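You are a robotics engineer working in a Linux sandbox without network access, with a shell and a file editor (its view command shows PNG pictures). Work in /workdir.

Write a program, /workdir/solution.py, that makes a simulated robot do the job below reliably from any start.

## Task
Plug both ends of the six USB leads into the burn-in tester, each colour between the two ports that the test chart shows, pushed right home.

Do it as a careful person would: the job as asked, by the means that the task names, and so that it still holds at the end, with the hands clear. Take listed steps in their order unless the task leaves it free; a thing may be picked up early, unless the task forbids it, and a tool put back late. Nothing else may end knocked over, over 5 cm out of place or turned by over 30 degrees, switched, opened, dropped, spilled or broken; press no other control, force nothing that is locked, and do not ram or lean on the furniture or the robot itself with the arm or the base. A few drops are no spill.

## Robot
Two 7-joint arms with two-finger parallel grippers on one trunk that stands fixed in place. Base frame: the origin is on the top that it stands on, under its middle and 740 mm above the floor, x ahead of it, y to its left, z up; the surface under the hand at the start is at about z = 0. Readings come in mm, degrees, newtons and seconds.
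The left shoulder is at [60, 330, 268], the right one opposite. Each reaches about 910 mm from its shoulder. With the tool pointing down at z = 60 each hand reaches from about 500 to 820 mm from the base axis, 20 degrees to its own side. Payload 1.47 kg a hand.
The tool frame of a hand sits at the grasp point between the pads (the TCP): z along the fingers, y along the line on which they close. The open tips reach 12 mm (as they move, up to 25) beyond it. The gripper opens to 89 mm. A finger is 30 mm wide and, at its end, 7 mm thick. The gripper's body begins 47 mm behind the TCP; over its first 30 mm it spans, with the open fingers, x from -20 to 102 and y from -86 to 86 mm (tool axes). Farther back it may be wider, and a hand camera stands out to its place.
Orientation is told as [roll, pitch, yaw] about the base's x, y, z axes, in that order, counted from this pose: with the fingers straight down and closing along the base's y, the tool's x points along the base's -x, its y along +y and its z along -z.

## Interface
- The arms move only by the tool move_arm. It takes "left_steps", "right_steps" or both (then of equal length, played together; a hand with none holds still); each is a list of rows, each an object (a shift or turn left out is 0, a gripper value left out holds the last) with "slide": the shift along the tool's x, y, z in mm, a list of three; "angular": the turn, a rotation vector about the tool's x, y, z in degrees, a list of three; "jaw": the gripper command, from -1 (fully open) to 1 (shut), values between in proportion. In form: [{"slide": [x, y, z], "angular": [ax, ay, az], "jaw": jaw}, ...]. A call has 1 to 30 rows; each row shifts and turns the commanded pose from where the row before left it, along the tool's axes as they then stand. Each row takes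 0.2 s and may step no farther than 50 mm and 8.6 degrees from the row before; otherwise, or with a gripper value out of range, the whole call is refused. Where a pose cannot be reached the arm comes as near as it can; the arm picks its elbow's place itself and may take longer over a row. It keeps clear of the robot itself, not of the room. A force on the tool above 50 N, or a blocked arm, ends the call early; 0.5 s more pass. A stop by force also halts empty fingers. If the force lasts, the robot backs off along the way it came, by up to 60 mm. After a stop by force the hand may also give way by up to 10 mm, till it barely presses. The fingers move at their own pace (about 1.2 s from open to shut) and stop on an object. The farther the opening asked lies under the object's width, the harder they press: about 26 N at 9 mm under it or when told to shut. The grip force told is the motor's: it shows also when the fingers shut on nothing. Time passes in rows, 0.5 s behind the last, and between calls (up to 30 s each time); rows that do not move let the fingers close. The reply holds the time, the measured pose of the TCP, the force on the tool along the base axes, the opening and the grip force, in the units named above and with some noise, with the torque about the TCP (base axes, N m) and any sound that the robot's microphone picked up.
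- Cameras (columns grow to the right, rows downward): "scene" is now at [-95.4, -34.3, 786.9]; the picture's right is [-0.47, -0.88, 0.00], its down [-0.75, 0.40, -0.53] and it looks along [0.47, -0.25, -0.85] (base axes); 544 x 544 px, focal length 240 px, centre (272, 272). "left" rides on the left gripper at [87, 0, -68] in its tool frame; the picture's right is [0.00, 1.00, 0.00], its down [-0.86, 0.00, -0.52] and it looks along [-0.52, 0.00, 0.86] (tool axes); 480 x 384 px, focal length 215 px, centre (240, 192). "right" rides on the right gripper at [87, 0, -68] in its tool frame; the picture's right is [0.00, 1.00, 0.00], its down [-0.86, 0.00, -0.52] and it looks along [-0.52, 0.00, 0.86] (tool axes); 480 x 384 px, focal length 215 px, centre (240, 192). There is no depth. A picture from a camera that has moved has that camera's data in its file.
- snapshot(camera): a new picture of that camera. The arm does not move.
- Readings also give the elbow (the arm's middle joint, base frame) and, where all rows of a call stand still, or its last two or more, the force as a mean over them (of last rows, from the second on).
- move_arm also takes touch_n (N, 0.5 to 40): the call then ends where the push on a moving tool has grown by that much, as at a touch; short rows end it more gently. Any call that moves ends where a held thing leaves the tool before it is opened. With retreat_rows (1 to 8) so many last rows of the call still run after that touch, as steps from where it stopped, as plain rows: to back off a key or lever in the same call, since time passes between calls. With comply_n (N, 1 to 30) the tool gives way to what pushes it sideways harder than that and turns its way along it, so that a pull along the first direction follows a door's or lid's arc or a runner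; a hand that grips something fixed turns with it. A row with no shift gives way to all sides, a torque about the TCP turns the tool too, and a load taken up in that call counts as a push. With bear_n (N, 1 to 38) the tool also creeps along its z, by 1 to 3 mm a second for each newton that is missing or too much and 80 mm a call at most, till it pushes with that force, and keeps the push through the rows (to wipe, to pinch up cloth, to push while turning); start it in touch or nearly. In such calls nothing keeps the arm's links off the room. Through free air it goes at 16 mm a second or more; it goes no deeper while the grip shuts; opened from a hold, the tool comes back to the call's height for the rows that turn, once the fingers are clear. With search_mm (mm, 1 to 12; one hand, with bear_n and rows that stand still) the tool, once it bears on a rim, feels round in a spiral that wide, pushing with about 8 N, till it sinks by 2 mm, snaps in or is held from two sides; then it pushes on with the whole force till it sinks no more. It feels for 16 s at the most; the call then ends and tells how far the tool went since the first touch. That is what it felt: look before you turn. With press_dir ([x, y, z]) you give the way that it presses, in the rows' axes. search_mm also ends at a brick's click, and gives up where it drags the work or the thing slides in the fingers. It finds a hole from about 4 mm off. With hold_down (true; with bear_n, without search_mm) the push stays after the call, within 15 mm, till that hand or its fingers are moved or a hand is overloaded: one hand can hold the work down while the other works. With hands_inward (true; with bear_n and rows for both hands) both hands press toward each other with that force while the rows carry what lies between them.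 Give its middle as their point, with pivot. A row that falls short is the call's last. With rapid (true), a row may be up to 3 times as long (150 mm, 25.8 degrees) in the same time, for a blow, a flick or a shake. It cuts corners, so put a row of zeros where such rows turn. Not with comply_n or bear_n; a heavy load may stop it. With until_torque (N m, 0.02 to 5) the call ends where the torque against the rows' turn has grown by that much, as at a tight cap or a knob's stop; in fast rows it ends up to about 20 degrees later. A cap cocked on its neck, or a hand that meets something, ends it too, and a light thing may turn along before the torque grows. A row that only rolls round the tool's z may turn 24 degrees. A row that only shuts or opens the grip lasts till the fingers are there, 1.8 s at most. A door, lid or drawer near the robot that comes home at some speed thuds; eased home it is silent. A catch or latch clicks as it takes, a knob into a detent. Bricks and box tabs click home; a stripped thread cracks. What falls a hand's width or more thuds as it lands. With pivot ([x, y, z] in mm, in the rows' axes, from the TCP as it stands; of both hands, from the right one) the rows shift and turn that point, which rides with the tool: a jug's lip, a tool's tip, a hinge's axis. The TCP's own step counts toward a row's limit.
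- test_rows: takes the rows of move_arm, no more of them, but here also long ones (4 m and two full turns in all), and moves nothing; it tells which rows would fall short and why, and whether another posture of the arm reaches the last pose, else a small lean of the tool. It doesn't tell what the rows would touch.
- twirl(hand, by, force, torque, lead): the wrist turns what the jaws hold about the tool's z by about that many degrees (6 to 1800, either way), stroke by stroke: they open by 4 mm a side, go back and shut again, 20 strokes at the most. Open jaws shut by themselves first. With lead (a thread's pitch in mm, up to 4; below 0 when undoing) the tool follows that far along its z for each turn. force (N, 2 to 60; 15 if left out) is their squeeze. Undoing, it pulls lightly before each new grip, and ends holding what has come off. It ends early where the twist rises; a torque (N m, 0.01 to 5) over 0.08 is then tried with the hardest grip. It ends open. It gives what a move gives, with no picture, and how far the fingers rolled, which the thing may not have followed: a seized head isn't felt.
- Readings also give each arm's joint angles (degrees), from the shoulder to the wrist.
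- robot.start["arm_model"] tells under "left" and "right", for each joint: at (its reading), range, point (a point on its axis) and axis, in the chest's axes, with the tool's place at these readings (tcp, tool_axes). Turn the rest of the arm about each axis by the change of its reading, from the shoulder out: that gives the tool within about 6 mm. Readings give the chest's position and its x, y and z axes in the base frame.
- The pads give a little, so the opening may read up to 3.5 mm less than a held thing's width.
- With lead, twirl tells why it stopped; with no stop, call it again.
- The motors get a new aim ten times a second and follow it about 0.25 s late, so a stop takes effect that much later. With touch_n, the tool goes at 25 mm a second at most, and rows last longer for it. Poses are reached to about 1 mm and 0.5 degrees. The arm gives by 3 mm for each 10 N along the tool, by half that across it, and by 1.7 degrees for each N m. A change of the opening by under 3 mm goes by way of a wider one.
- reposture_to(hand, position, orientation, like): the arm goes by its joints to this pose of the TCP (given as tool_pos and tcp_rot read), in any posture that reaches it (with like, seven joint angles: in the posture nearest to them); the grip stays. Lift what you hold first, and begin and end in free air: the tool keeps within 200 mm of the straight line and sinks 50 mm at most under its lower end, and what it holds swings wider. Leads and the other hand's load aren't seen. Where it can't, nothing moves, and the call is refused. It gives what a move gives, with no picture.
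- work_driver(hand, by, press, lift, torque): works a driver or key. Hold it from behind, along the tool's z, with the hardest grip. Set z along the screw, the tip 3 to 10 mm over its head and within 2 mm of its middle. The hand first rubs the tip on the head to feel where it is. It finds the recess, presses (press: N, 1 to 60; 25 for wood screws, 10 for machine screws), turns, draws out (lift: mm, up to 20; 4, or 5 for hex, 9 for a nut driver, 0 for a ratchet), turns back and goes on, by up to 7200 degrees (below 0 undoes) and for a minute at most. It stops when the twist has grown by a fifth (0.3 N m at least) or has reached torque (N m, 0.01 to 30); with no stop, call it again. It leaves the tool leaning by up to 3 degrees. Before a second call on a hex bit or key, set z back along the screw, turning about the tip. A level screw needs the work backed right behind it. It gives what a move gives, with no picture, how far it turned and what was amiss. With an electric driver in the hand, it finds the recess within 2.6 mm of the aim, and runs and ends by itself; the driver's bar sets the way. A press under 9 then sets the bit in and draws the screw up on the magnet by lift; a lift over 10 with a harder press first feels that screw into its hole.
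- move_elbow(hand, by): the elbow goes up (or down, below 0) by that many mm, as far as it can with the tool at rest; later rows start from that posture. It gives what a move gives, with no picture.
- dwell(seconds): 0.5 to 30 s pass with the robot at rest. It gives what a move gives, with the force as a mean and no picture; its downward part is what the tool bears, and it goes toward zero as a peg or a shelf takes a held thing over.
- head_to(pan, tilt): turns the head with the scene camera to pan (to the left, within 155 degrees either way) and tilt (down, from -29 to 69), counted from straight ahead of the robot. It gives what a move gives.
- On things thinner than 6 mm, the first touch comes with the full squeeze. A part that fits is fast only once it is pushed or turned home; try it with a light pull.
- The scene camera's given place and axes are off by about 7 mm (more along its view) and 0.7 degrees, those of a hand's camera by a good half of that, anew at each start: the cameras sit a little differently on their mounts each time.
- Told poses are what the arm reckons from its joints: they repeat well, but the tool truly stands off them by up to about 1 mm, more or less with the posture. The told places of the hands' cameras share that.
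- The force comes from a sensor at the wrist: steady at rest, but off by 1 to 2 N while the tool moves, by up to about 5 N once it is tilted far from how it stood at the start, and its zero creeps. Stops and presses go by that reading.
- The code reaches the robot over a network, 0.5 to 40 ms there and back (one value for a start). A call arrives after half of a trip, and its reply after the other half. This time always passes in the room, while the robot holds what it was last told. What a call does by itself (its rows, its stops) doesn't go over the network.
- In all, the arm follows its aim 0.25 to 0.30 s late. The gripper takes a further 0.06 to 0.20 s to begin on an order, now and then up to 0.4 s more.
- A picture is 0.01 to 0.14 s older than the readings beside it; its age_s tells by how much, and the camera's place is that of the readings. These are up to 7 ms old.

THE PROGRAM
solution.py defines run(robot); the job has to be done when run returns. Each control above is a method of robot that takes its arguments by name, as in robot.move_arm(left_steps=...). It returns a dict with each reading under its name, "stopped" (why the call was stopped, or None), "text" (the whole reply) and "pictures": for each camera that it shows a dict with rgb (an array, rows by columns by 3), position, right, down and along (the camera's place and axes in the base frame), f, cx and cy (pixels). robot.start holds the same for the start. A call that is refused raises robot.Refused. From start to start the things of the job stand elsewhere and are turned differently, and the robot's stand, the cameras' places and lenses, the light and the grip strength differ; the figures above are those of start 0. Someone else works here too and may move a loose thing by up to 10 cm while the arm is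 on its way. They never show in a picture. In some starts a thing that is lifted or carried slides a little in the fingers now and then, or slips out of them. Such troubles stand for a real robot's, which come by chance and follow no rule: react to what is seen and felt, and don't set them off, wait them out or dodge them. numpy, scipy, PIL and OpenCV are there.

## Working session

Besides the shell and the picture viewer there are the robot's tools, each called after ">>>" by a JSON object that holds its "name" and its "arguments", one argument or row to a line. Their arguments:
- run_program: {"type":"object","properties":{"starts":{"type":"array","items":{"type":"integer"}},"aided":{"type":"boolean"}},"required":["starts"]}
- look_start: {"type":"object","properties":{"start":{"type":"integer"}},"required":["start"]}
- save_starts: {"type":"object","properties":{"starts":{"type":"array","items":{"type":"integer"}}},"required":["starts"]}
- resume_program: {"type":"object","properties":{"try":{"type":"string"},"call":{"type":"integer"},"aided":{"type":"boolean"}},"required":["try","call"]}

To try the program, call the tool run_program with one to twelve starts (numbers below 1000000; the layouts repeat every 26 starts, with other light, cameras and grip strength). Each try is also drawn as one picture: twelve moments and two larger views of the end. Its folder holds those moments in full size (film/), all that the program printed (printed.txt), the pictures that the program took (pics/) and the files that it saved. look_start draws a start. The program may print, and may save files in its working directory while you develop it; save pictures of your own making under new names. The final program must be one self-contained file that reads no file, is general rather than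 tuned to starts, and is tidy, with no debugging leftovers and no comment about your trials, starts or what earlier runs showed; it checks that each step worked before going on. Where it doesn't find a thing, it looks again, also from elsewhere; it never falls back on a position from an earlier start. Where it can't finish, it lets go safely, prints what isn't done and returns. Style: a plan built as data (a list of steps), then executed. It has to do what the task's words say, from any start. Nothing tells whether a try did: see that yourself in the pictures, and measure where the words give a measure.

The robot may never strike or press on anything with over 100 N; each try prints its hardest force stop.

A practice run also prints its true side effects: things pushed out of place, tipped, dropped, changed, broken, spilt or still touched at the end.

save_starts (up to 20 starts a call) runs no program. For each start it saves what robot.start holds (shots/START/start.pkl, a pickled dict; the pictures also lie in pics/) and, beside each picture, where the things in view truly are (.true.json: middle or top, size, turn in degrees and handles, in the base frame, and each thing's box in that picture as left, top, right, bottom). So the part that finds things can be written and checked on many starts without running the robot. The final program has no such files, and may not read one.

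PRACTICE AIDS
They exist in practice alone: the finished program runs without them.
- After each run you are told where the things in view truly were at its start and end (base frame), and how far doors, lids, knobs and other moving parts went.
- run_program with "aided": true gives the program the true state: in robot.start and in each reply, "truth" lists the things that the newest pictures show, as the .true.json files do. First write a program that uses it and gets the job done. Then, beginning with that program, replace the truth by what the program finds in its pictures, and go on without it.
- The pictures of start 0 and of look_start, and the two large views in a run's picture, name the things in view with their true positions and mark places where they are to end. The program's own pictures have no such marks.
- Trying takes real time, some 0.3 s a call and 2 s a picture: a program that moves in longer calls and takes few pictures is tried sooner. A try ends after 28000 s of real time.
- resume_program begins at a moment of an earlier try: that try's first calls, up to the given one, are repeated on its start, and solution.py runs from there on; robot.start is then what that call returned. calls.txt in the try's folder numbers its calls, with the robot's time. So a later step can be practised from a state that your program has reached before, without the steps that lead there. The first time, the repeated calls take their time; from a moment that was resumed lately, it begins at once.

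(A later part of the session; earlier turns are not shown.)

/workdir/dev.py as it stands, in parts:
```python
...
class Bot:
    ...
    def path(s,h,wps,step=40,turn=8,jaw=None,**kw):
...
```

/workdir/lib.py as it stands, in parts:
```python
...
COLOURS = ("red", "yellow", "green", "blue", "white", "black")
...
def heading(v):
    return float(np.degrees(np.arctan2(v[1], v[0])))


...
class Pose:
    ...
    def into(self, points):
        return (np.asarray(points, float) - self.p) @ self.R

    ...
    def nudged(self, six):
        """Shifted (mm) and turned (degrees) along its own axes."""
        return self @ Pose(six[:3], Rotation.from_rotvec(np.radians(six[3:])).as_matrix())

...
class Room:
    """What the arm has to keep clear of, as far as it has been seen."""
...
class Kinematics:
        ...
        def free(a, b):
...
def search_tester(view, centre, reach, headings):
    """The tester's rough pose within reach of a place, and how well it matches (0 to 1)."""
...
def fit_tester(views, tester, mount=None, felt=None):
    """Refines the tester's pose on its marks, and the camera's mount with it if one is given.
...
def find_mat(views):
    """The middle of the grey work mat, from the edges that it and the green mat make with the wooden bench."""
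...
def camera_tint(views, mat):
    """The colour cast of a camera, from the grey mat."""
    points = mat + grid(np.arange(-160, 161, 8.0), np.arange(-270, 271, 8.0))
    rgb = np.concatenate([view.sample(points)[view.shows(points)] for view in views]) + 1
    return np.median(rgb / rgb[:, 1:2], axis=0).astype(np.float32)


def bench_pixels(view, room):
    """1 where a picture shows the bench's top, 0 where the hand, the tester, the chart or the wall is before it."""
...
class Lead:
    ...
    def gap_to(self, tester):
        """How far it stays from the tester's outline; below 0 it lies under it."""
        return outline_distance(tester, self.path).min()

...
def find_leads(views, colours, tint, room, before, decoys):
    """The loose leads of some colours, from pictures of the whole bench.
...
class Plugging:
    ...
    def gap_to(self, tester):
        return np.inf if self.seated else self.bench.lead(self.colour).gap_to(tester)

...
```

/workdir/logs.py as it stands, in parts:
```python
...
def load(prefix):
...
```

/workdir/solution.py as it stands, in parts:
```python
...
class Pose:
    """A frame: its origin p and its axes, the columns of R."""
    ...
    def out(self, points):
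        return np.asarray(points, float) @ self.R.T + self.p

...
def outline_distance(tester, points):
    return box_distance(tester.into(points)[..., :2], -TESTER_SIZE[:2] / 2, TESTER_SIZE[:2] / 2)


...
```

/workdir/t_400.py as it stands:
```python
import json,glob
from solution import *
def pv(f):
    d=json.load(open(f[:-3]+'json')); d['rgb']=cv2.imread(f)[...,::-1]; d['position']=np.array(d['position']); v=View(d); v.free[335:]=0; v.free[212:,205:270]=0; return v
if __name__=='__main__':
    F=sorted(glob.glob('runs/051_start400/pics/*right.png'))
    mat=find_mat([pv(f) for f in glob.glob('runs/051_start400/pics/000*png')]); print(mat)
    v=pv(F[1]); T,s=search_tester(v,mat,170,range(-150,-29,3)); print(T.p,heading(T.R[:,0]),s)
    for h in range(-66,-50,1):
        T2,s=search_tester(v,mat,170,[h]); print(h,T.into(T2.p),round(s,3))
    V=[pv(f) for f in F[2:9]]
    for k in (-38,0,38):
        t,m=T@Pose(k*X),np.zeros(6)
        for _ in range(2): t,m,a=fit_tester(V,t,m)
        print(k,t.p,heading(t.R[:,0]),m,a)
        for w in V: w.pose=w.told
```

```bash
cd /workdir && export OMP_NUM_THREADS=1 OPENBLAS_NUM_THREADS=1; cat exp_survey.py; cat state.py | head -40; ls tmp/layout*.pkl | wc -l; sed -n 167,216p src/p7_survey.py; sed -n 178,209p src/p6a_leads.py
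```

```text
def run(robot):
    robot=Spy(robot); bench=Bench(robot); survey=survey_steps(bench); m0=bench.mat
    if all(execute(survey,robot) for _ in range(3)): print('SURVEY FAILED'); return
    pickle.dump(dict(m0=m0,mat=bench.mat,tester=bench.room.tester.p,chart=bench.room.chart.p,columns={(c,k.name):v for (c,k),v in bench.columns.items()},paths={c:l.path for c,l in bench.leads.items()}),open('out.pkl','wb'))
    for c in ('white','black'):
        TAG[0]=c+' look'
        try:
            bench.arm.grip(OPEN)
            if bench.leads[c].path[0,0]>170: bench.locate_slim(c)
        except Exception as e: print(c,repr(e)[:80])
STATE=b'\x80\x04\x95\xb0\x0e\x00\x00\x00\x00\x00\x00}\x94(\x8c\x05start\x94}\x94(\x8c\x07stopped\x94N\x8c\x06time_s\x94G\x00\x00\x00\x00\x00\x00\x00\x00\x8c\rleft_tool_pos\x94]\x94(G@|\xe0\x00\x00\x00\x00\x00G\xc0<\xe6fffffG@q\xd0\x00\x00\x00\x00\x00e\x8c\x0cleft_tcp_rot\x94]\x94(G\x00\x00\x00\x00\x00\x00\x00\x00G\x00\x00\x00\x00\x00\x00\x00\x00G\x00\x00\x00\x00\x00\x00\x00\x00e\x8c\x10left_wrist_force\x94]\x94(G\x00\x00\x00\x00\x00\x00\x00\x00G\x00\x00\x00\x00\x00\x00\x00\x00G\x00\x00\x00\x00\x00\x00\x00\x00e\x8c\x0bleft_moment\x94]\x94(G\x00\x00\x00\x00\x00\x00\x00\x00G\x00\x00\x00\x00\x00\x00\x00\x00G\x00\x00\x00\x00\x00\x00\x00\x00e\x8c\nleft_width\x94G@V333333\x8c\x12left_gripper_force\x94G\x00\x00\x00\x00\x00\x00\x00\x00\x8c\x11left_joint angles\x94]\x94(G@A\x99\x99\x99\x99\x99\x9aG@(\x00\x00\x00\x00\x00\x00G@\x1d\x99\x99\x99\x99\x99\x9aG@W333333G\xbf\xf9\x99\x99\x99\x99\x99\x9aG@R\xd333333G\xc0a#33333e\x8c\nleft_elbow\x94]\x94(G@b\x80\x00\x00\x00\x00\x00G@p@\x00\x00\x00\x00\x00G@\x81\x00\x00\x00\x00\x00\x00e\x8c\x0eright_tool_pos\x94]\x94(G@P\xa6fffffG\xc0\x83}\x99\x99\x99\x99\x9aG@r\x1c\xcc\xcc\xcc\xcc\xcde\x8c\rright_tcp_rot\x94]\x94(G\x00\x00\x00\x00\x00\x00\x00\x00G\x00\x00\x00\x00\x00\x00\x00\x00G?\xb9\x99\x99\x99\x99\x99\x9ae\x8c\x11right_wrist_force\x94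]\x94(G\x00\x00\x00\x00\x00\x00\x00\x00G\x00\x00\x00\x00\x00\x00\x00\x00G\x00\x00\x00\x00\x00\x00\x00\x00e\x8c\x0cright_moment\x94]\x94(G\x00\x00\x00\x00\x00\x00\x00\x00G\x00\x00\x00\x00\x00\x00\x00\x00G\x00\x00\x00\x00\x00\x00\x00\x00e\x8c\x0bright_width\x94G@V333333\x8c\x13right_gripper_force\x94G?\xb9\x99\x99\x99\x99\x99\x9a\x8c\x12right_joint angles\x94]\x94(G\xc0T\xd333333G\xc0Bs33333G\xc0\x10ffffffG@ac33333G\xc0\x04\x00\x00\x00\x00\x00\x00G@Sl\xcc\xcc\xcc\xcc\xcdG@Ws33333e\x8c\x0bright_elbow\x94]\x94(G@D\x99\x99\x99\x99\x99\x9aG\xc0h\xa0\x00\x00\x00\x00\x00G@\x80\xb0\xcc\xcc\xcc\xcc\xcde\x8c\x0echest position\x94]\x94(G?\xb9\x99\x99\x99\x99\x99\x9aG?\xb9\x99\x99\x99\x99\x99\x9aG@p\xbefffffe\x8c\nchest axes\x94]\x94(]\x94(G?\xf0\x00\x00\x00\x00\x00\x00G\x00\x00\x00\x00\x00\x00\x00\x00G\x00\x00\x00\x00\x00\x00\x00\x00e]\x94(G\x00\x00\x00\x00\x00\x00\x00\x00G?\xf0\x00\x00\x00\x00\x00\x00G\x00\x00\x00\x00\x00\x00\x00\x00e]\x94(G\x00\x00\x00\x00\x00\x00\x00\x00G\x00\x00\x00\x00\x00\x00\x00\x00G?\xf0\x00\x00\x00\x00\x00\x00ee\x8c\x0ehead pan, tilt\x94]\x94(G\xc0E\xe6fffffG@I\xa6fffffe\x8c\x08pictures\x94}\x94\x8c\x05right\x94}\x94\x8c\x08position\x94\x8c\x16numpy._core.multiarray\x94\x8c\x0c_reconstruct\x94\x93\x94\x8c\x05numpy\x94\x8c\x07ndarray\x94\x93\x94K\x00\x85\x94C\x01b\x94\x87\x94R\x94(K\x01K\x03\x85\x94h2\x8c\x05dtype\x94\x93\x94\x8c\x02f8\x94\x89\x88\x87\x94R\x94(K\x03\x8c\x01<\x94NNNJ\xff\xff\xff\xffJ\xff\xff\xff\xffK\x00t\x94b\x89C\x183333334\xc0\x9a\x99\x99\x99\x99y\x83\xc033333Kv@\x94t\x94bss\x8c\tarm_model\x94}\x94(\x8c\x04left\x94}\x94(\x8c\x02at\x94]\x94(G@A\x9a\xe1G\xae\x14{G@(\x05\x1e\xb8Q\xeb\x85G@\x1d\xae\x14z\xe1G\xaeG@W333333G\xbf\xf9G\xae\x14z\xe1HG@R\xd2\x8f\\(\xf5\xc3G\xc0a$(\xf5\xc2\x8f\\e\x8c\x05range\x94]\x94(]\x94(G\xc0e\xe0\x00\x00\x00\x00\x00G@e\xe0\x00\x00\x00\x00\x00e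]\x94(G\xc0]\x00\x00\x00\x00\x00\x00G@]\x80\x00\x00\x00\x00\x00e]\x94(G\xc0e\xe0\x00\x00\x00\x00\x00G@e\xe0\x00\x00\x00\x00\x00e]\x94(G\xc0\x08\x00\x00\x00\x00\x00\x00G@f\xa0\x00\x00\x00\x00\x00e]\x94(G\xc0e\xe0\x00\x00\x00\x00\x00G@e\xe0\x00\x00\x00\x00\x00e]\x94(G\xc0W\xc0\x00\x00\x00\x00\x00G@f@\x00\x00\x00\x00\x00e]\x94(G\xc0e\xe0\x00\x00\x00\x00\x00G@e\xe0\x00\x00\x00\x00\x00ee\x8c\x05point\x94]\x94(]\x94(G@N\x00\x00\x00\x00\x00\x00G@t\xa0\x00\x00\x00\x00\x00G\x00\x00\x00\x00\x00\x00\x00\x00e]\x94(G@N\x00\x00\x00\x00\x00\x00G@t\xa0\x00\x00\x00\x00\x00G\x00\x00\x00\x00\x00\x00\x00\x00e]\x94(G@[s33333G@rnfffffG@q\xe9\x99\x99\x99\x99\x9ae]\x94(G@bp\x00\x00\x00\x00\x00G@p@\x00\x00\x00\x00\x00G@q<\xcc\xcc\xcc\xcc\xcde]\x94(G@yc33333G@6\xcc\xcc\xcc\xcc\xcc\xcdG@p|\xcc\xcc\xcc\xcc\xcde]\x94(G@yc33333G@6\xcc\xcc\xcc\xcc\xcc\xcdG@p|\xcc\xcc\xcc\xcc\xcde]\x94(G@|\xdefffffG\xc0=\x00\x00\x00\x00\x00\x00G@d\xd9\x99\x99\x99\x99\x9aee\x8c\x04axis\x94]\x94(]\x94(G\x00\x00\x00\x00\x00\x00\x00\x00G\x00\x00\x00\x00\x00\x00\x00\x00G\xbf\xf0\x00\x00\x00\x00\x00\x00e]\x94(G?\xe2r\xb0 \xc4\x9b\xa6G?\xea%\xae\xe61\xf8\xa1G\x00\x00\x00\x00\x00\x00\x00\x00e]\x94(G\xbf\xc5\xc2\x8f\\(\xf5\xc3G?\xbe\xb8Q\xeb\x85\x1e\xb8G\xbf\xefL\x98_\x06\xf6\x94e]\x94(G?\xe5\x98\xc7\xe2\x82@\xb8G?\xe7\x98\xc7\xe2\x82@\xb8G\xbf\x9b\x8b\xacq\x0c\xb2\x96e]\x94(G\xbf\xe6\xafO\r\x84M\x01G?\xe5\x0f\'\xbb/\xecWG?\xd0>BZ\xeec e]\x94(G?\xe5\xc5\x04\x81o\x00iG?\xe7s\xea\xb3g\xa0\xf9G\xbf3\xa9*0U2ae]\x94(G?*6\xe2\xeb\x1cC-G?*6\xe2\xeb\x1cC-G?\xf0\x00\x00\x00\x00\x00\x00ee\x8c\x06slides\x94]\x94(\x89\x89\x89\x89\x89\x89\x89e\x8c\x03tcp\x94]\x94(G@|\xdc\xcc\xcc\xcc\xcc\xcdG\xc0=\x00\x00\x00\x00\x00\x00G@1\x00\x00\x00\x00\x00\x00e\x8c\ttool_axes\x94]\x94(]\x94(G\xbf\xf0\x00\x00\x00\x00\x00\x00G\x00\x00\x00\x00\x00\x00\x00\x00G?*6\xe2\xeb\x1cC-e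]\x94(G\x00\x00\x00\x00\x00\x00\x00\x00G?\xf0\x00\x00\x00\x00\x00\x00G\xbf*6\xe2\xeb\x1cC-e]\x94(G\xbf*6\xe2\xeb\x1cC-G\xbf*6\xe2\xeb\x1cC-G\xbf\xf0\x00\x00\x00\x00\x00\x00eeu\x8c\x05right\x94}\x94(hG]\x94(G\xc0T\xd5\x1e\xb8Q\xeb\x85G\xc0Bs33333G\xc0\x10p\xa3\xd7\n=qG@ab\xe1G\xae\x14{G\xc0\x04Q\xeb\x85\x1e\xb8RG@Sn\xb8Q\xeb\x85\x1fG@Wu\xc2\x8f\\(\xf6ehI]\x94(]\x94(G\xc0e\xe0\x00\x00\x00\x00\x00G@e\xe0\x00\x00\x00\x00\x00e]\x94(G\xc0]\x00\x00\x00\x00\x00\x00G@]\x80\x00\x00\x00\x00\x00e]\x94(G\xc0e\xe0\x00\x00\x00\x00\x00G@e\xe0\x00\x00\x00\x00\x00e]\x94(G\xc0\x08\x00\x00\x00\x00\x00\x00G@f\xa0\x00\x00\x00\x00\x00e]\x94(G\xc0e\xe0\x00\x00\x00\x00\x00G@e\xe0\x00\x00\x00\x00\x00e]\x94(G\xc0W\xc0\x00\x00\x00\x00\x00G@f@\x00\x00\x00\x00\x00e]\x94(G\xc0e\xe0\x00\x00\x00\x00\x00G@e\xe0\x00\x00\x00\x00\x00eehR]\x94(]\x94(G@N\x00\x00\x00\x00\x00\x00G\xc0t\xa0\x00\x00\x00\x00\x00G\x00\x00\x00\x00\x00\x00\x00\x00e]\x94(G@N\x00\x00\x00\x00\x00\x00G\xc0t\xa0\x00\x00\x00\x00\x00G\x00\x00\x00\x00\x00\x00\x00\x00e]\x94(G@C\xcc\xcc\xcc\xcc\xcc\xcdG\xc0ci\x99\x99\x99\x99\x9aG@mI\x99\x99\x99\x99\x9ae]\x94(G@DY\x99\x99\x99\x99\x9aG\xc0h\xa9\x99\x99\x99\x99\x9aG@p\x9c\xcc\xcc\xcc\xcc\xcde]\x94(G@N\xa6fffffG\xc0\x81\x1efffffG@p\xcc\xcc\xcc\xcc\xcc\xcde]\x94(G@N\xa6fffffG\xc0\x81\x1efffffG@p\xcc\xcc\xcc\xcc\xcc\xcde]\x94(G@P\x99\x99\x99\x99\x99\x9aG\xc0\x83}\x99\x99\x99\x99\x9aG@ey\x99\x99\x99\x99\x9aeeh[]\x94(]\x94(G\x00\x00\x00\x00\x00\x00\x00\x00G\x00\x00\x00\x00\x00\x00\x00\x00G?\xf0\x00\x00\x00\x00\x00\x00e]\x94(G?\xef\xc8K]\xccc\xf1G?\xbd\xbfH\x7f\xcb\x92:G\x00\x00\x00\x00\x00\x00\x00\x00e]\x94(G\xbf\xb1\xd7\xdb\xf4\x87\xfc\xb9G?\xe3\x15\xb5s\xea\xb3hG?\xe9\x97$tS\x8e\xf3e]\x94(G?\xef\xe9\xe1\xb0\x89\xa0\'G?\xae($\x0bx\x03GG?\xa6\x114\x04\xeaJ\x8ce]\x94(G?\xb1\x13@N\xa4\xa8\xc1G\xbf\xef2a|\x1b\xdaQG\xbf\xcb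)^\x9e\x1b\x08\x9ae]\x94(G?\xef\xed(\x8c\xe7\x03\xb0G?\xb1|\x1b\xdaQ\x19\xceG\xbf\x1a6\xe2\xeb\x1cC-e]\x94(G\xbf\x1a6\xe2\xeb\x1cC-G\xbf3\xa9*0U2aG\xbf\xf0\x00\x00\x00\x00\x00\x00eehd]\x94(\x89\x89\x89\x89\x89\x89\x89ehf]\x94(G@P\x99\x99\x99\x99\x99\x9aG\xc0\x83}\x99\x99\x99\x99\x9aG@6\x00\x00\x00\x00\x00\x00ehh]\x94(]\x94(G\xbf\xf0\x00\x00\x00\x00\x00\x00G\xbfUL\x98_\x06\xf6\x94G?\x1a6\xe2\xeb\x1cC-e]\x94(G\xbfUL\x98_\x06\xf6\x94G?\xf0\x00\x00\x00\x00\x00\x00G\xbf3\xa9*0U2ae]\x94(G\xbf\x1a6\xe2\xeb\x1cC-G\xbf3\xa9*0U2aG\xbf\xf0\x00\x00\x00\x00\x00\x00eeuuu\x8c\x03log\x94}\x94(\x8c\x05mount\x94h1h4K\x00\x85\x94h6\x87\x94R\x94(K\x01K\x06\x85\x94h;\x8c\x02f8\x94\x89\x88\x87\x94R\x94(K\x03h?NNNJ\xff\xff\xff\xffJ\xff\xff\xff\xffK\x00t\x94b\x89C0\xa4/\xd5.\xe6\xea\xf7\xbf1\ro\x81\xd6\x86\xc6?\xc4\xc0\xc3\x1b\xd1\x9e\x0e\xc0?\xc8\xd7\xd2Y4\xba\xbf\x87\xf9\xd3\x1b\x95?\xd1?\x8e.G\x07\x8e\x1a\xb6?\x94t\x94b\x8c\x06tester\x94h1h4K\x00\x85\x94h6\x87\x94R\x94(K\x01K\x03\x85\x94h\x97\x89C\x18P\xc6\xed\x07\x17Sw@12\x94#S\xbdy\xc0]\x94\xa3\x0e\x0fEI@\x94t\x94bh1h4K\x00\x85\x94h6\x87\x94R\x94(K\x01K\x03K\x03\x86\x94h\x97\x89CH\xae\x0e\xe4\xd5\xa5{\x86\xbf{\xa1\xb0S\x7f\xff\xef?\xe0C\xf9I\xf4@X?\xa3\xf73\xee\x7f\xff\xef\xbfT\xce\xd4p\xa6z\x86\xbf2\x81gy\x0b\x18U\xbf"W\xb10\x90\xd3T\xbf0#-_\xdb{X\xbf\xd9Q\xcd\xf6\xfb\xff\xef?\x94t\x94b\x86\x94\x8c\x05chart\x94h1h4K\x00\x85\x94h6\x87\x94R\x94(K\x01K\x03\x85\x94h\x97\x89C\x18\x13\xeb\xef\xcf@\xdf\x81@\x1d\xc2_\xda\xa2wy\xc0\x00\x00\x00\x00\x00\x00\x00\x00\x94t\x94bh1h4K\x00\x85\x94h6\x87\x94R\x94(K\x01K\x03K\x03\x86\x94h\x97\x89CH\x10\xdd\x89+\x0b\xdf\x91\xbf\x8e\xaf\xf5\x97\xc0\xfe\xdf?R\x12%Kf\xb5\xeb\xbf\x8a\xaf\xf5\x97\xc0\xfe\xef\xbf\x12\xdd\x89+\x0b\xdf\x81\xbf\x8f\xd3\xc1@5\xf4\x8e?\x00\x00\x00\x00\x00\x00\x00\x00\xaaLX\xe8z\xb6\xeb?\x02\x00\x00\x00\x00\x00\xe0?\x94t\x94b\x86\x94\x8c\x04wall\x94h/\x8c\x06scalar\x94\x93\x94h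;\x8c\x02f8\x94\x89\x88\x87\x94R\x94(K\x03h?NNNJ\xff\xff\xff\xffJ\xff\xff\xff\xffK\x00t\x94bC\x08\x00\x00h+\xd53\x87\xc0\x94\x86\x94R\x94\x8c\x07plugged\x94]\x94(h\xb9h\xbcC\x08\x00\x00\x00\x00\x00\x003@\x94\x86\x94R\x94G@8\x00\x00\x00\x00\x00\x00\x86\x94h\xb9h\xbcC\x08\x00\x00\x00\x00\x00\x80L\xc0\x94\x86\x94R\x94G\xc08\x00\x00\x00\x00\x00\x00\x86\x94eu\x8c\x03mat\x94h1h4K\x00\x85\x94h6\x87\x94R\x94(K\x01K\x03\x85\x94h;\x8c\x02f8\x94\x89\x88\x87\x94R\x94(K\x03h?NNNJ\xff\xff\xff\xffJ\xff\xff\xff\xffK\x00t\x94b\x89C\x18\x00\x00\xf8q\xdb\xe1w@\x00\x00\xd0V\xaa\xb7x\xc0\x00\x00\x00\x00\x00\x00\x00\x00\x94t\x94b\x8c\x05shift\x94h1h4K\x00\x85\x94h6\x87\x94R\x94(K\x01K\x03\x85\x94h\xd2\x89C\x18\x8033333\xd3\xbf\x00\x98\x99\x99\x99\x99\xd9?\x00\xa0\x99\x99\x99\x99\xb9\xbf\x94t\x94b\x8c\x04tint\x94h1h4K\x00\x85\x94h6\x87\x94R\x94(K\x01K\x03\x85\x94h;\x8c\x02f4\x94\x89\x88\x87\x94R\x94(K\x03h?NNNJ\xff\xff\xff\xffJ\xff\xff\xff\xffK\x00t\x94b\x89C\x0c\xcdj\x81?\x00\x00\x80?\xd6\x1fh?\x94t\x94bu.'
25
            for farther, view in product((0, 50), views):
                rough, _ = search_tester(view, known.p, reach + farther, heading(known.R[:, 0]) + np.arange(-30, 31, 3))
                tester, _, agree = fit_tester(views, by_labels(views, rough))
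                if agree >= 14:
                    self.room.tester = tester
                    return views
            self.find_tester()
        raise Trouble("the tester's marks are not clear")

    def views_of(self, target, distance, slants, count, height=FREE_HEIGHT):
        """Pictures of a place from several directions, at these angles from the vertical."""
        arm, shy, outward = self.arm, replace(self.room, shy=True), heading(target - self.arm.model.base)
        choices, views, taken = [], [], []
        for slant, side in product(slants, range(0, 360, 30)):
            direction = turn(Z, outward + side) @ turn(Y, slant) @ Z
            if self.room.distance(target + np.outer(np.arange(20, distance, 10), direction)).min() < 5:
                continue
            for far, facing, lean in product((1, 1.3, 1.6), (0, -35, 35, -70, 70), (0, -15, 15, -30)):
                axes = hand_axes(outward + facing, lean)
                right, down, along = -direction @ axes @ CAMERA_AXES
                pose = Pose(target + far * distance * direction - axes @ CAMERA_PLACE, axes)
                if abs(right) < 0.7 * along and -0.6 * along < down < 0.4 * abs(right) - 0.12 * along and shy.takes_hand(pose, arm.opening):
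                    choices.append((pose, direction, 40 * far + abs(facing) / 10))

        def merit(choice):
            pose, direction, cost = choice
            return min([50] + [60 * norm(direction - other) for other in taken]) - cost - np.dot(arm.aim.gap(pose), (0.02, 0.1))

        while choices and len(views) < count:
            choices.sort(key=merit, reverse=True)
            chosen = next((choice for choice in choices[:100] if arm.grade(([choice[0]], shy)) >= 5), None)
            if not chosen and len(views) >= 2:
                break
            try:
                if chosen:
                    arm.move(chosen[0], mm=48, settle=2)
                else:
                    chosen = choices[0]
                    arm.go(chosen[0], height=height, least=3)
            except (NoWay, FellShort):
                choices = [choice for choice in choices if norm(choice[0].p - chosen[0].p) > 25]
                continue
            views.append(arm.look())
            taken.append(chosen[1])
            choices = [choice for choice in choices if norm(choice[1] - chosen[1]) > 0.25]
        if len(views) < 2:
            raise NoWay("no room for the camera")
        return views


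def find_leads(views, colours, tint, room, before, decoys):
    """The loose leads of some colours, from pictures of the whole bench.

    One seen before is unlikely to have swapped ends. `decoys` holds for each colour some discs that only look like it.
    """
    points = grid(np.arange(-30, room.mat[0] + 340, 2.0), np.arange(room.wall_y, room.mat[1] + 397, 2.0), 4.0)
    weights = [(view.sample(points, view.bench) > 0.99) * (300 / norm(points - view.pose.p)) ** 6 for view in views]
    shaded = outline_distance(room.tester, points) < 18
    total, furnished, leads = sum(weights), replace(room, tester=None).distance(points) < 5, {}

    def read(image, path):
        return ndimage.map_coordinates(image, (path - points[0, 0]).T[1::-1] / 2, order=1)

    for colour in colours:
        evidence = [Evidence(view, likeness(view, colour, tint, 22)) for view in views]
        like = sum(weight * item.view.sample(points, item.like) for item, weight in zip(evidence, weights)) / (total + 1e-3)
        doubtful = np.any([furnished] + [norm(points - centre) < radius for centre, radius in decoys[colour]], 0)
        like = filled = np.float32(like * (1 - 0.7 * doubtful))
        if colour == "black":    # the glossy top of a black plug looks grey
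            filled = np.where(shaded, 0.6 * like, cv2.morphologyEx(like, cv2.MORPH_CLOSE, cv2.getStructuringElement(cv2.MORPH_ELLIPSE, (11, 11))))
        trails, bulk, found = lead_trails(like, filled, total > 0.01, points), cv2.GaussianBlur(filled, (0, 0), 4), []
        for i, (merit, trail) in enumerate(trails):
            if merit > max(0, trails[0][0] - 0.5) and all(cdist(trail[[0, -1]], other[[0, -1]]).min(1).max() > 8 for _, other in trails[:i]):
                for path, fit in (fit_ends(evidence, trail), fit_ends(evidence, trail[::-1])):
                    swapped = colour in before and norm(path[::-1] - before[colour].path).mean() < min(150, norm(path - before[colour].path).mean())
                    found.append((merit + 2 * fit + read(bulk, path[[0, -1]]) @ (-0.5, 0.5) - swapped, path))
        if found:
            path = max(found, key=lambda pair: pair[0])[1]
            leads[colour] = Lead(bridged(path, room.tester) if colour == "black" else path, read(like, path))
    return leads
```

```bash
cd /workdir && cat t_gap2.py; grep -H "pick it up: the lead is caught" runs/0[3-5]*/printed.txt | awk -F'start' '{split($2,a,"/"); print "L" a[1]%26, $0}'
```

```text
import re,sys,pickle
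from solution import *
st=pickle.load(open('shots/0/start.pkl','rb')); KR,KL=Kinematics(st,'right'),Kinematics(st,'left')
def state(run,call):
    ql=None
    for l in open('runs/%s/trace.txt'%run):
        if int(l.split()[0])>call: break
        m=re.search(r' L \[.*?\] \[.*?\] [\d.]+ (\[.*?\])',l)
        if m: ql=eval(m.group(1))
        qr=eval(re.search(r' q (\[.*?\])',l).group(1))
    return np.radians(qr),np.radians(ql)
if __name__=='__main__':
  for c in sys.argv[2:]:
    qr,ql=state(sys.argv[1],int(c)); a,ra=KR.balls(qr[None],15); b,rb=KL.balls(ql[None],7); D=cdist(a[0],b[0])-ra[:,None]-rb
    I=np.argsort(D.min(1))[:4]; print(c,[(int(i),int(D[i].argmin()),round(D[i].min()),a[0,i].round().tolist(),b[0,D[i].argmin()].round().tolist()) for i in I])
L3 runs/031_start107/printed.txt:black lead: pick it up: the lead is caught 352
L9 runs/035_start113/printed.txt:black lead: pick it up: the lead is caught 132
L3 runs/042_start159/printed.txt:black lead: pick it up: the lead is caught 426
L3 runs/046_start237/printed.txt:black lead: pick it up: the lead is caught 639
L4 runs/047_start264/printed.txt:black lead: pick it up: the lead is caught 90
L4 runs/048_start290/printed.txt:black lead: pick it up: the lead is caught 89
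L4 runs/048_start290/printed.txt:red lead: pick it up: the lead is caught 1304
L9 runs/048_start295/printed.txt:black lead: pick it up: the lead is caught 236
L4 runs/048_start316/printed.txt:black lead: pick it up: the lead is caught 97
```

```bash
cd /workdir && export OMP_NUM_THREADS=1 OPENBLAS_NUM_THREADS=1; cat > t_near.py <<'P'
import pickle,glob,sys
from solution import *
import solution,__main__
d=pickle.load(open('tmp/layout3.pkl','rb')); print(type(d), list(d) if isinstance(d,dict) else len(d))
for n in range(26):
    try: d=pickle.load(open('tmp/layout%d.pkl'%n,'rb'))
    except Exception as e: continue
    T=d['tester']; T=T if isinstance(T,Pose) else Pose(*T)
    L=d['leads']
    print(n,{c:round(float(outline_distance(T,(l[0] if isinstance(l,(tuple,list)) else getattr(l,'path',l))).min())) for c,l in L.items() if outline_distance(T,(l[0] if isinstance(l,(tuple,list)) else getattr(l,'path',l))).min()<22},end=' ')
    for f in glob.glob('runs/052*/out.pkl'):
        if int(f.split('start')[1].split('/')[0])%26==n:
            o=pickle.load(open(f,'rb')); T2=Pose(o['tester'],T.R)
            print('| now',{c:round(float(outline_distance(T2,p).min()),1) for c,p in o['paths'].items() if outline_distance(T2,p).min()<22},end='')
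    print()
P
python t_near.py; grep -n "def survey_leads" -A22 src/p7_survey.py; grep -n "def look" -A10 src/p3_arm.py; grep -n "bench *=" src/p[4-7]*.py | head
```

```text
<class 'dict'> ['truth', 'mat', 'tester', 'chart', 'paths']
94:    def survey_leads(self):
95-        views = []
96-        for offset in ((200, 170), (30, 170), (-150, 170), (-150, -170), (30, -170), (200, -170)):
97-            try:
98-                views += self.photograph([sight(self.mat + (*offset, 0), 320, 0, slant, aside)] for slant in (0, -15, -30, -40) for aside in (0, -60))
99-            except NoWay:
100-                continue
101-        if len(views) < 3:
102-            raise NoWay("no room for the camera")
103-        self.track_tester(views, 2.5)
104-        for view in views:
105-            view.bench = bench_pixels(view, self.room)
106-        self.leads, self.stirred = find_leads(views, self.loose, self.tint, self.room, self.leads, self.decoys), set()
107-
108-    def lead(self, colour):
109-        """A loose lead as it lies now."""
110-        if colour in self.stirred or colour not in self.leads:
111-            self.survey_leads()
112-        if colour not in self.leads:
113-            raise Trouble("the lead is not to be seen")
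114-        return self.leads[colour]
115-
116-    def other_discs(self, colour):
271:    def look(self):
272-        view = View(self.robot.snapshot(camera="right")["pictures"]["right"], self.camera_shift, self.mount)
273-        half = self.opening / 2
274-        for s in (-1, 1):
275-            for near, far, low, high, x in ((-1.5, 9, 5, 28, 17), (-1.5, 16, -25, 12, 17), (-1.5, 22, -45, -17, 21), (10, 75, -55, -26, 18)):
276-                corners = [(a, s * (half + b), c) for a in (-x, x) for b in (near, far) for c in (low, high)]
277-                cv2.fillConvexPoly(view.free, cv2.convexHull(view.project(self.pose.out(corners)).astype(np.int32)), 0)
278-        view.free[335:] = 0
279-        return view
280-
281-
src/p6a_leads.py:41:        filled = light[tuple(ndimage.distance_transform_edt(view.bench == 0, None, False, True))]
src/p7_survey.py:91:        view.bench = bench_pixels(view, self.room)
src/p7_survey.py:105:            view.bench = bench_pixels(view, self.room)Traceback (most recent call last):
  File "/workdir/t_near.py", line 9, in <module>
    L=d['leads']
      ~^^^^^^^^^
KeyError: 'leads'
```

```bash
cd /workdir && export OMP_NUM_THREADS=1 OPENBLAS_NUM_THREADS=1; sed -i "s/d\['leads'\]/d['paths']/" t_near.py; python t_near.py; sed -n 55,93p src/p7_survey.py
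```

```text
<class 'dict'> ['truth', 'mat', 'tester', 'chart', 'paths']
0 {'red': -60, 'black': -60} | now {'red': -59.7, 'black': -59.5}
1 {'red': 10} | now {'red': 9.5}
2 {} | now {}
3 {'red': -4, 'white': 15, 'black': -3} | now {'red': -3.5, 'yellow': 21.7, 'white': 15.1, 'black': -4.3}
4 {'red': -58, 'black': -8} 
5 {'red': -37} | now {'red': -35.5}
6 {'red': 4} 
7 {} | now {}
8 {'black': -54} 
9 {'red': -59, 'black': -2} | now {'red': -58.1, 'black': -1.9}
10 {} | now {}| now {}
11 {'red': 21} | now {'red': 20.9}
12 {'red': 5, 'black': 14} | now {'red': 4.6, 'black': 14.3}
13 {'red': -53} 
14 {'red': -42, 'black': -38} | now {'red': -41.8, 'black': -38.0}
15 {'red': -60, 'white': -19, 'black': 7} 
16 {'black': -38} 
18 {'yellow': 15, 'black': -57} 
19 {'red': -43, 'black': -59} 
20 {'red': -59} 
21 {} 
22 {} 
23 {'red': 21, 'black': 22} 
24 {'red': 14} 
25 {'red': 19, 'black': 17} 
        raise Trouble("the tester is not to be seen")

    def feel_tester(self):
        """A point of the tester's top as the fingertips find it, or None."""
        arm, tester = self.arm, self.room.tester
        tools = [tester @ Pose((u, 0, FINGER_REACH), hand_axes(facing)) for u in (0, -60, 60) for facing in (90, 45, 135)]
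        tool = arm.enter(Approach(tool.shifted(50 * Z), [([tool.shifted(10 * Z)], self.room)], tool) for tool in tools)
        arm.move(tool.shifted(8 * Z), mm=15, settle=2)
        arm.move(tool.shifted(-8 * Z), mm=1.5, touch=4)
        tip = arm.pose.out(FINGER_REACH * Z)
        arm.move(tool.shifted(50 * Z))
        NOTE('felt', tip, tester.into(tip))
        return tip if abs(tester.into(tip)[2]) < 5 else None

    def calibrate(self):
        """Finds how the camera sits on the hand, from the tester's marks seen from several sides."""
        views = []
        for distance, facing, slant, aside in ((200, 0, -30, 0), (170, 0, 15, 0), (160, 50, -5, 40), (190, 90, -20, 0),
                                               (160, -50, -5, -40), (190, -90, -20, 0), (260, 0, -10, 0)):
            try:
                views += self.photograph([[sight(self.room.tester.p, distance, facing, slant, aside)]])
            except NoWay:
                continue
        tester = self.room.tester = by_labels(views, self.room.tester)
        for _ in range(2):
            tester, self.arm.mount, agree = fit_tester(views, tester, self.arm.mount)
        if agree < 40:
            raise Trouble("the tester's marks are not clear")
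        self.room.tester = tester
        tester, self.arm.mount, _ = fit_tester(views, tester, self.arm.mount, self.feel_tester())
        mat = find_mat(views)
        if norm(mat - self.mat) < 40:
            self.mat = self.room.mat = mat
        self.room.tester, self.home, self.tint = tester, tester, camera_tint(views, self.mat)

    def evidence(self, view, colour):
        view.bench = bench_pixels(view, self.room)
        return Evidence(view, likeness(view, colour, self.tint, 40))
```

```bash
cd /workdir && export OMP_NUM_THREADS=1 OPENBLAS_NUM_THREADS=1; cat > t_419.py <<'P'
from t_400 import *
R='runs/053_start419/pics/'
mat=find_mat([pv(f) for f in glob.glob(R+'000*png')])
V=[pv(R+'%03d_right.png'%i) for i in (12,21,30,32,35,37,40)]
T,s=search_tester(pv(R+'010_right.png'),mat,170,range(-150,-29,3)); m=np.zeros(6)
for _ in range(2): T,m,a=fit_tester(V,T,m)
print(T.p,heading(T.R[:,0]),T.R[:,2],a); mat=find_mat(V); tint=camera_tint(V,mat)
for ids in ((61,64,66,73,76,78),(478,480,482,489,491,493)):
    W=[pv(R+'%03d_right.png'%i) for i in ids]
    for w in W: w.pose=w.told.nudged(m); w.free[222:,185:300]=0; w.free[290:,150:335]=0
    T2,_,a=fit_tester(W,T); print('tester',T.into(T2.p),heading(T2.R[:,0]),T2.R[:,2],a)
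    room=Room(mat,tester=T2)
    for w in W: w.bench=bench_pixels(w,room)
    L=find_leads(W,['red','black'],tint,room,{},{c:[] for c in COLOURS})
    print({c:(round(l.gap_to(T),1),round(l.gap_to(T2),1)) for c,l in L.items()}, T2.into(L['black'].path[::6])[:,:2].round().tolist())
P
python t_419.py
```

```text
[ 400.84811133 -368.04561182   49.80674842] -91.41239789853412 [-0.01314565  0.00355603  0.99990727] 127
tester [ 0.25637033  0.3524667  -0.12284573] -91.46339994774121 [-0.01645098  0.00401447  0.99985661] 82Traceback (most recent call last):
  File "/workdir/t_419.py", line 13, in <module>
    for w in W: w.bench=bench_pixels(w,room)
                        ~~~~~~~~~~~~^^^^^^^^
  File "/workdir/solution.py", line 1108, in bench_pixels
    origin, local = pose.into(view.pose.p), rays @ pose.R + 1e-9
                    ^^^^^^^^^
AttributeError: 'NoneType' object has no attribute 'into'
```

```bash
cd /workdir && export OMP_NUM_THREADS=1 OPENBLAS_NUM_THREADS=1; sed -i "s/room=Room(mat,tester=T2)/import pickle; ch=pickle.load(open('tmp\/layout3.pkl','rb'))['chart']; room=Room(mat,tester=T2,chart=ch if isinstance(ch,Pose) else Pose(*ch))/" t_419.py; python t_419.py; sed -n 1,177p src/p8a_tester.py
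```

```text
[ 400.84811133 -368.04561182   49.80674842] -91.41239789853412 [-0.01314565  0.00355603  0.99990727] 127
tester [ 0.25637033  0.3524667  -0.12284573] -91.46339994774121 [-0.01645098  0.00401447  0.99985661] 82
{'red': (np.float64(-6.4), np.float64(-6.1)), 'black': (np.float64(-3.8), np.float64(-4.2))} [[134.0, -146.0], [132.0, -122.0], [131.0, -98.0], [127.0, -74.0], [125.0, -51.0], [123.0, -27.0], [121.0, -3.0], [119.0, 21.0], [117.0, 45.0], [114.0, 69.0], [113.0, 92.0], [111.0, 117.0]]
tester [ 2.00602293 -5.50506052 -0.40519426] -92.64026340829183 [-0.013348    0.00217982  0.99990854] 40
{'red': (np.float64(-5.9), np.float64(-2.7)), 'black': (np.float64(1.2), np.float64(-0.2))} [[103.0, -131.0], [114.0, -110.0], [121.0, -87.0], [120.0, -64.0], [120.0, -41.0], [120.0, -18.0], [120.0, 6.0], [120.0, 29.0], [120.0, 52.0], [120.0, 75.0], [116.0, 98.0], [111.0, 121.0]]
# ---------------------------------------------------------------- moving the tester
# It is too wide for a gripper, so the two shut hands squeeze its ends between them. To get it off a lead, the trailing
# hand raises its end a little while the other end slides. Pairs of values are for the left hand and the right one.

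END_RISE = 14.0


def plug_gap(bench, tester):
    """How far the loose plugs stay from the tester's outline."""
    return min([outline_distance(tester, lead.path[[0, -1]]).min() for lead in bench.leads.values()], default=99)


def passes_plugs(bench, goal):
    start = bench.room.tester
    return min(plug_gap(bench, start.part_way(goal, part)) for part in (0.25, 0.5, 0.75)) < min(plug_gap(bench, start), 12) - 3


def raised_ends(bench, goal):
    start = bench.room.tester
    on_leads = any(lead.gap_to(start.part_way(goal, part)) < 5 for lead in bench.leads.values() for part in (0, 0.5, 1))
    return (start.into(goal.p)[0] * np.array([1, -1]) > 10) & on_leads | passes_plugs(bench, goal)


def end_grips(tester, ends, slants, gap):
    """The hands' poses beside the tester. A hand that raises an end stays below the top even if it slips."""
    *tilts, lean = slants
    depths = np.where(ends, END_RISE + 7, (34, 36 + lean / 4))
    halves = TESTER_SIZE[0] / 2 + gap + 5 * (np.array(tilts) < 17)    # upright, a finger touches with its thicker part
    aside = 50 * np.sin(np.radians(lean))    # keeps the finger's link between the rows of plugs
    left = tester @ Pose((-halves[0], 0, -depths[0]), turn(Y, -tilts[0]) @ hand_axes(90)) @ Pose((0, -6, -FINGER_REACH))
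    right = tester @ Pose((halves[1], aside, -depths[1]), turn(Y, tilts[1]) @ hand_axes(90, lean)) @ Pose((0, 6, -FINGER_REACH))
    return left @ LeftHand.GRIP.inverse(), right


def slide_ways(bench, goal):
    """The approaches for taking the tester to a pose; the detail is the hands' slants."""
    left, before, ends = bench.left, bench.room, raised_ends(bench, goal)
    for right_tilt, left_tilt, lean in product((20, 4), sorted((20, 27, 42, 4), key=bench.balked_tilts.count), (-15, 0, -30)):
        slants = left_tilt, right_tilt, lean
        lefts, rights = zip(*(end_grips(tester, ends, slants, 14) for tester in (before.tester, goal)))
        bent = min(np.degrees(left.posture(pose)[3]) for pose in lefts) > 62
        if bent and before.takes_hand(lefts[0] @ left.GRIP, 0) and replace(before, tester=goal).takes_hand(lefts[1] @ left.GRIP, 0):
            yield Approach(rights[0].shifted(220 * Z), [
                ([rights[0]], before),
                ([rights[0]], replace(before, other_arm=left.shape(*left.way_down(lefts[0])))),
                ([rights[1]], replace(before, tester=None)),
                ([rights[1]], replace(before, tester=goal, other_arm=left.shape(*left.way_down(lefts[1])))),
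                ([rights[1].shifted(220 * Z)], replace(before, tester=goal))], slants)


class Squeeze:
    """Both hands at the tester's ends."""

    GIVE = np.array([0.75, 0.2])    # mm for each newton that a hand lifts

    def __init__(self, bench):
        self.arm, self.left, self.along = bench.arm, bench.left, bench.room.tester.R[:, 0]
        self.start, self.unloaded = self.places, np.array([self.left.force, self.arm.force])

    @property
    def places(self):
        return np.array([self.arm.reply[side + "_tool_pos"] for side in ("left", "right")])

    @property
    def moved(self):
        return self.places - self.start

    @property
    def forces(self):
        return np.array([self.left.force, self.arm.force]) - self.unloaded

    @property
    def room_between(self):
        """The gap between the two arms, of which the robot takes no care while it squeezes."""
        left, left_radii = self.left.model.balls(np.radians([self.arm.reply["left_joint angles"]]), 0)
        right, right_radii = self.arm.model.balls(self.arm.posture[None], 0)
        return (cdist(left[0], right[0]) - left_radii[:, None] - right_radii).min()

    def _move(self, rows, **options):
        steps = {side + "_steps": [{"slide": (row[i] @ read_pose(self.arm.reply, side).R).tolist()} for row in rows]
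                 for i, side in enumerate(("left", "right"))}
        return self.arm.note(self.arm.robot.move_arm(**steps, **options))

    def _bear(self, rows, newtons):
        stopped = self._move(rows, bear_n=newtons, hands_inward=True)
        NOTE(' ', (self.moved @ self.along).round(), self.moved[:, 2].round(), -self.forces[:, 2].round(), (self.forces @ self.along).round(), '%.1f' % self.left.aim.gap(self.left.pose)[1], PEEK(self.arm), (stopped or '')[:60])
        if stopped:
            raise (Trouble if "other arm" in stopped else FellShort)(f"the hands were stopped ({stopped})")

    def lift_to(self, heights, loads):
        """The shifts after which the hands stand so high and carry so much."""
        return np.outer(heights - self.moved[:, 2] + self.GIVE * (loads + self.forces[:, 2]), Z)

    def take_hold(self, newtons):
        self._bear([np.outer((newtons / 40, 0), Z)] * 12, newtons)    # the left hand sags as it pushes
        self.start = self.places - self.moved.mean(0) * (1, 1, 0)

    def slide(self, shift, ends, newtons):
        """Goes in short strokes, setting the hands' heights right in each. A hand can raise its end only once it pushes."""
        heights, loads = END_RISE * ends, np.where(ends, 11, 4)
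        self._bear([np.tile(2.5 * unit(shift), (2, 1))] * 2 + [self.lift_to(heights, loads) / 12 + 0.3 * unit(shift)] * 12, newtons + 2)
        earlier_room = self.room_between
        for _ in range(6 + int(norm(shift) / 20)):
            rest = (shift - self.moved) * (1, 1, 0)
            closed = (rest[1] - rest[0]) @ self.along
            rest += np.outer((0.5, -0.5), closed * self.along)
            if closed > 8:
                raise Trouble("the hands lost the tester")
            if norm(rest.mean(0)) < 4 or 2 * self.room_between - earlier_room < 18:
                break
            earlier_room = self.room_between
            self._bear([(rest * min(1, 26 / norm(rest).max()) + self.lift_to(heights, loads)) / 8] * 8, newtons)
        self._bear([self.lift_to(0.25 * heights, 2) / 10] * 10, newtons)

    def let_go(self):
        """Draws the hands apart till neither bears on anything."""
        push = np.abs(self.forces @ self.along).mean()
        self._move([push / 4 * np.array([-0.5 * self.along - 0.2 * Z, 0.3 * self.along])] * 4)
        for _ in range(4):
            pressing = np.abs(self.forces @ self.along).max() > 3
            self._move([np.outer((-3, 3), self.along)] * 2)
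            if not pressing:
                break
        self.arm.aim, self.left.aim = self.arm.pose, self.left.pose


def slide_tester(bench, goal, ends, slants):
    """With the hands beside the tester: takes it to the goal and lets go. Where an arm is overtaxed, it squeezes less."""
    for newtons in (22, 20, 18, 16):
        start, grips = bench.room.tester, end_grips(bench.room.tester, ends, slants, 5)
        bench.left.move_with_right(grips[0], [grips[1]] * 3, 5)
        squeeze = Squeeze(bench)
        try:
            squeeze.take_hold(newtons)
            return squeeze.slide((goal.p - start.p) * (1, 1, 0), ends, newtons)
        except FellShort:
            continue
        finally:
            bench.room.tester = start.shifted(squeeze.moved.mean(0) * (1, 1, 0))
            squeeze.let_go()


def move_tester(bench, goal):
    """Takes the tester to a pose that is turned as its present one, and measures where it came to stand."""
    arm, left, start, ends = bench.arm, bench.left, bench.room.tester, raised_ends(bench, goal)
    arm.grip(0)
    slants = arm.enter(slide_ways(bench, goal))
    beside = end_grips(start, ends, slants, 14)
    arm.move(beside[1].shifted(45 * Z))
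    if arm.move(beside[1], mm=5, touch=6):
        raise Trouble("the hand met something beside the tester")
    bench.stirred = set(bench.loose)
    NOTE('slide', (goal.p - start.p).round(), ends, slants)
    try:
        left.come_down(beside[0])
        slide_tester(bench, goal, ends, slants)
        bench.balked_tilts = []
    except Trouble:
        bench.balked_tilts.append(slants[0])
        raise
    finally:
        left.park()
    arm.shift(220 * Z)
    bench.check_tester()
    NOTE('slid', goal.into(bench.room.tester.p), round(goal.gap(bench.room.tester)[1]))


def put_tester_back(bench):
    for _ in range(4):
        tester = bench.room.tester
        if bench.home.gap(tester)[0] < 25:
            return
        goals = [tester.shifted(part * (bench.home.p - tester.p)) for part in (1, 0.85, 0.5)]
        move_tester(bench, next((goal for goal in goals if bench.arm.could_enter(slide_ways(bench, goal), bench.room, 0, 2.5)), goals[0]))
    raise Trouble("the tester is not back in its place")
```

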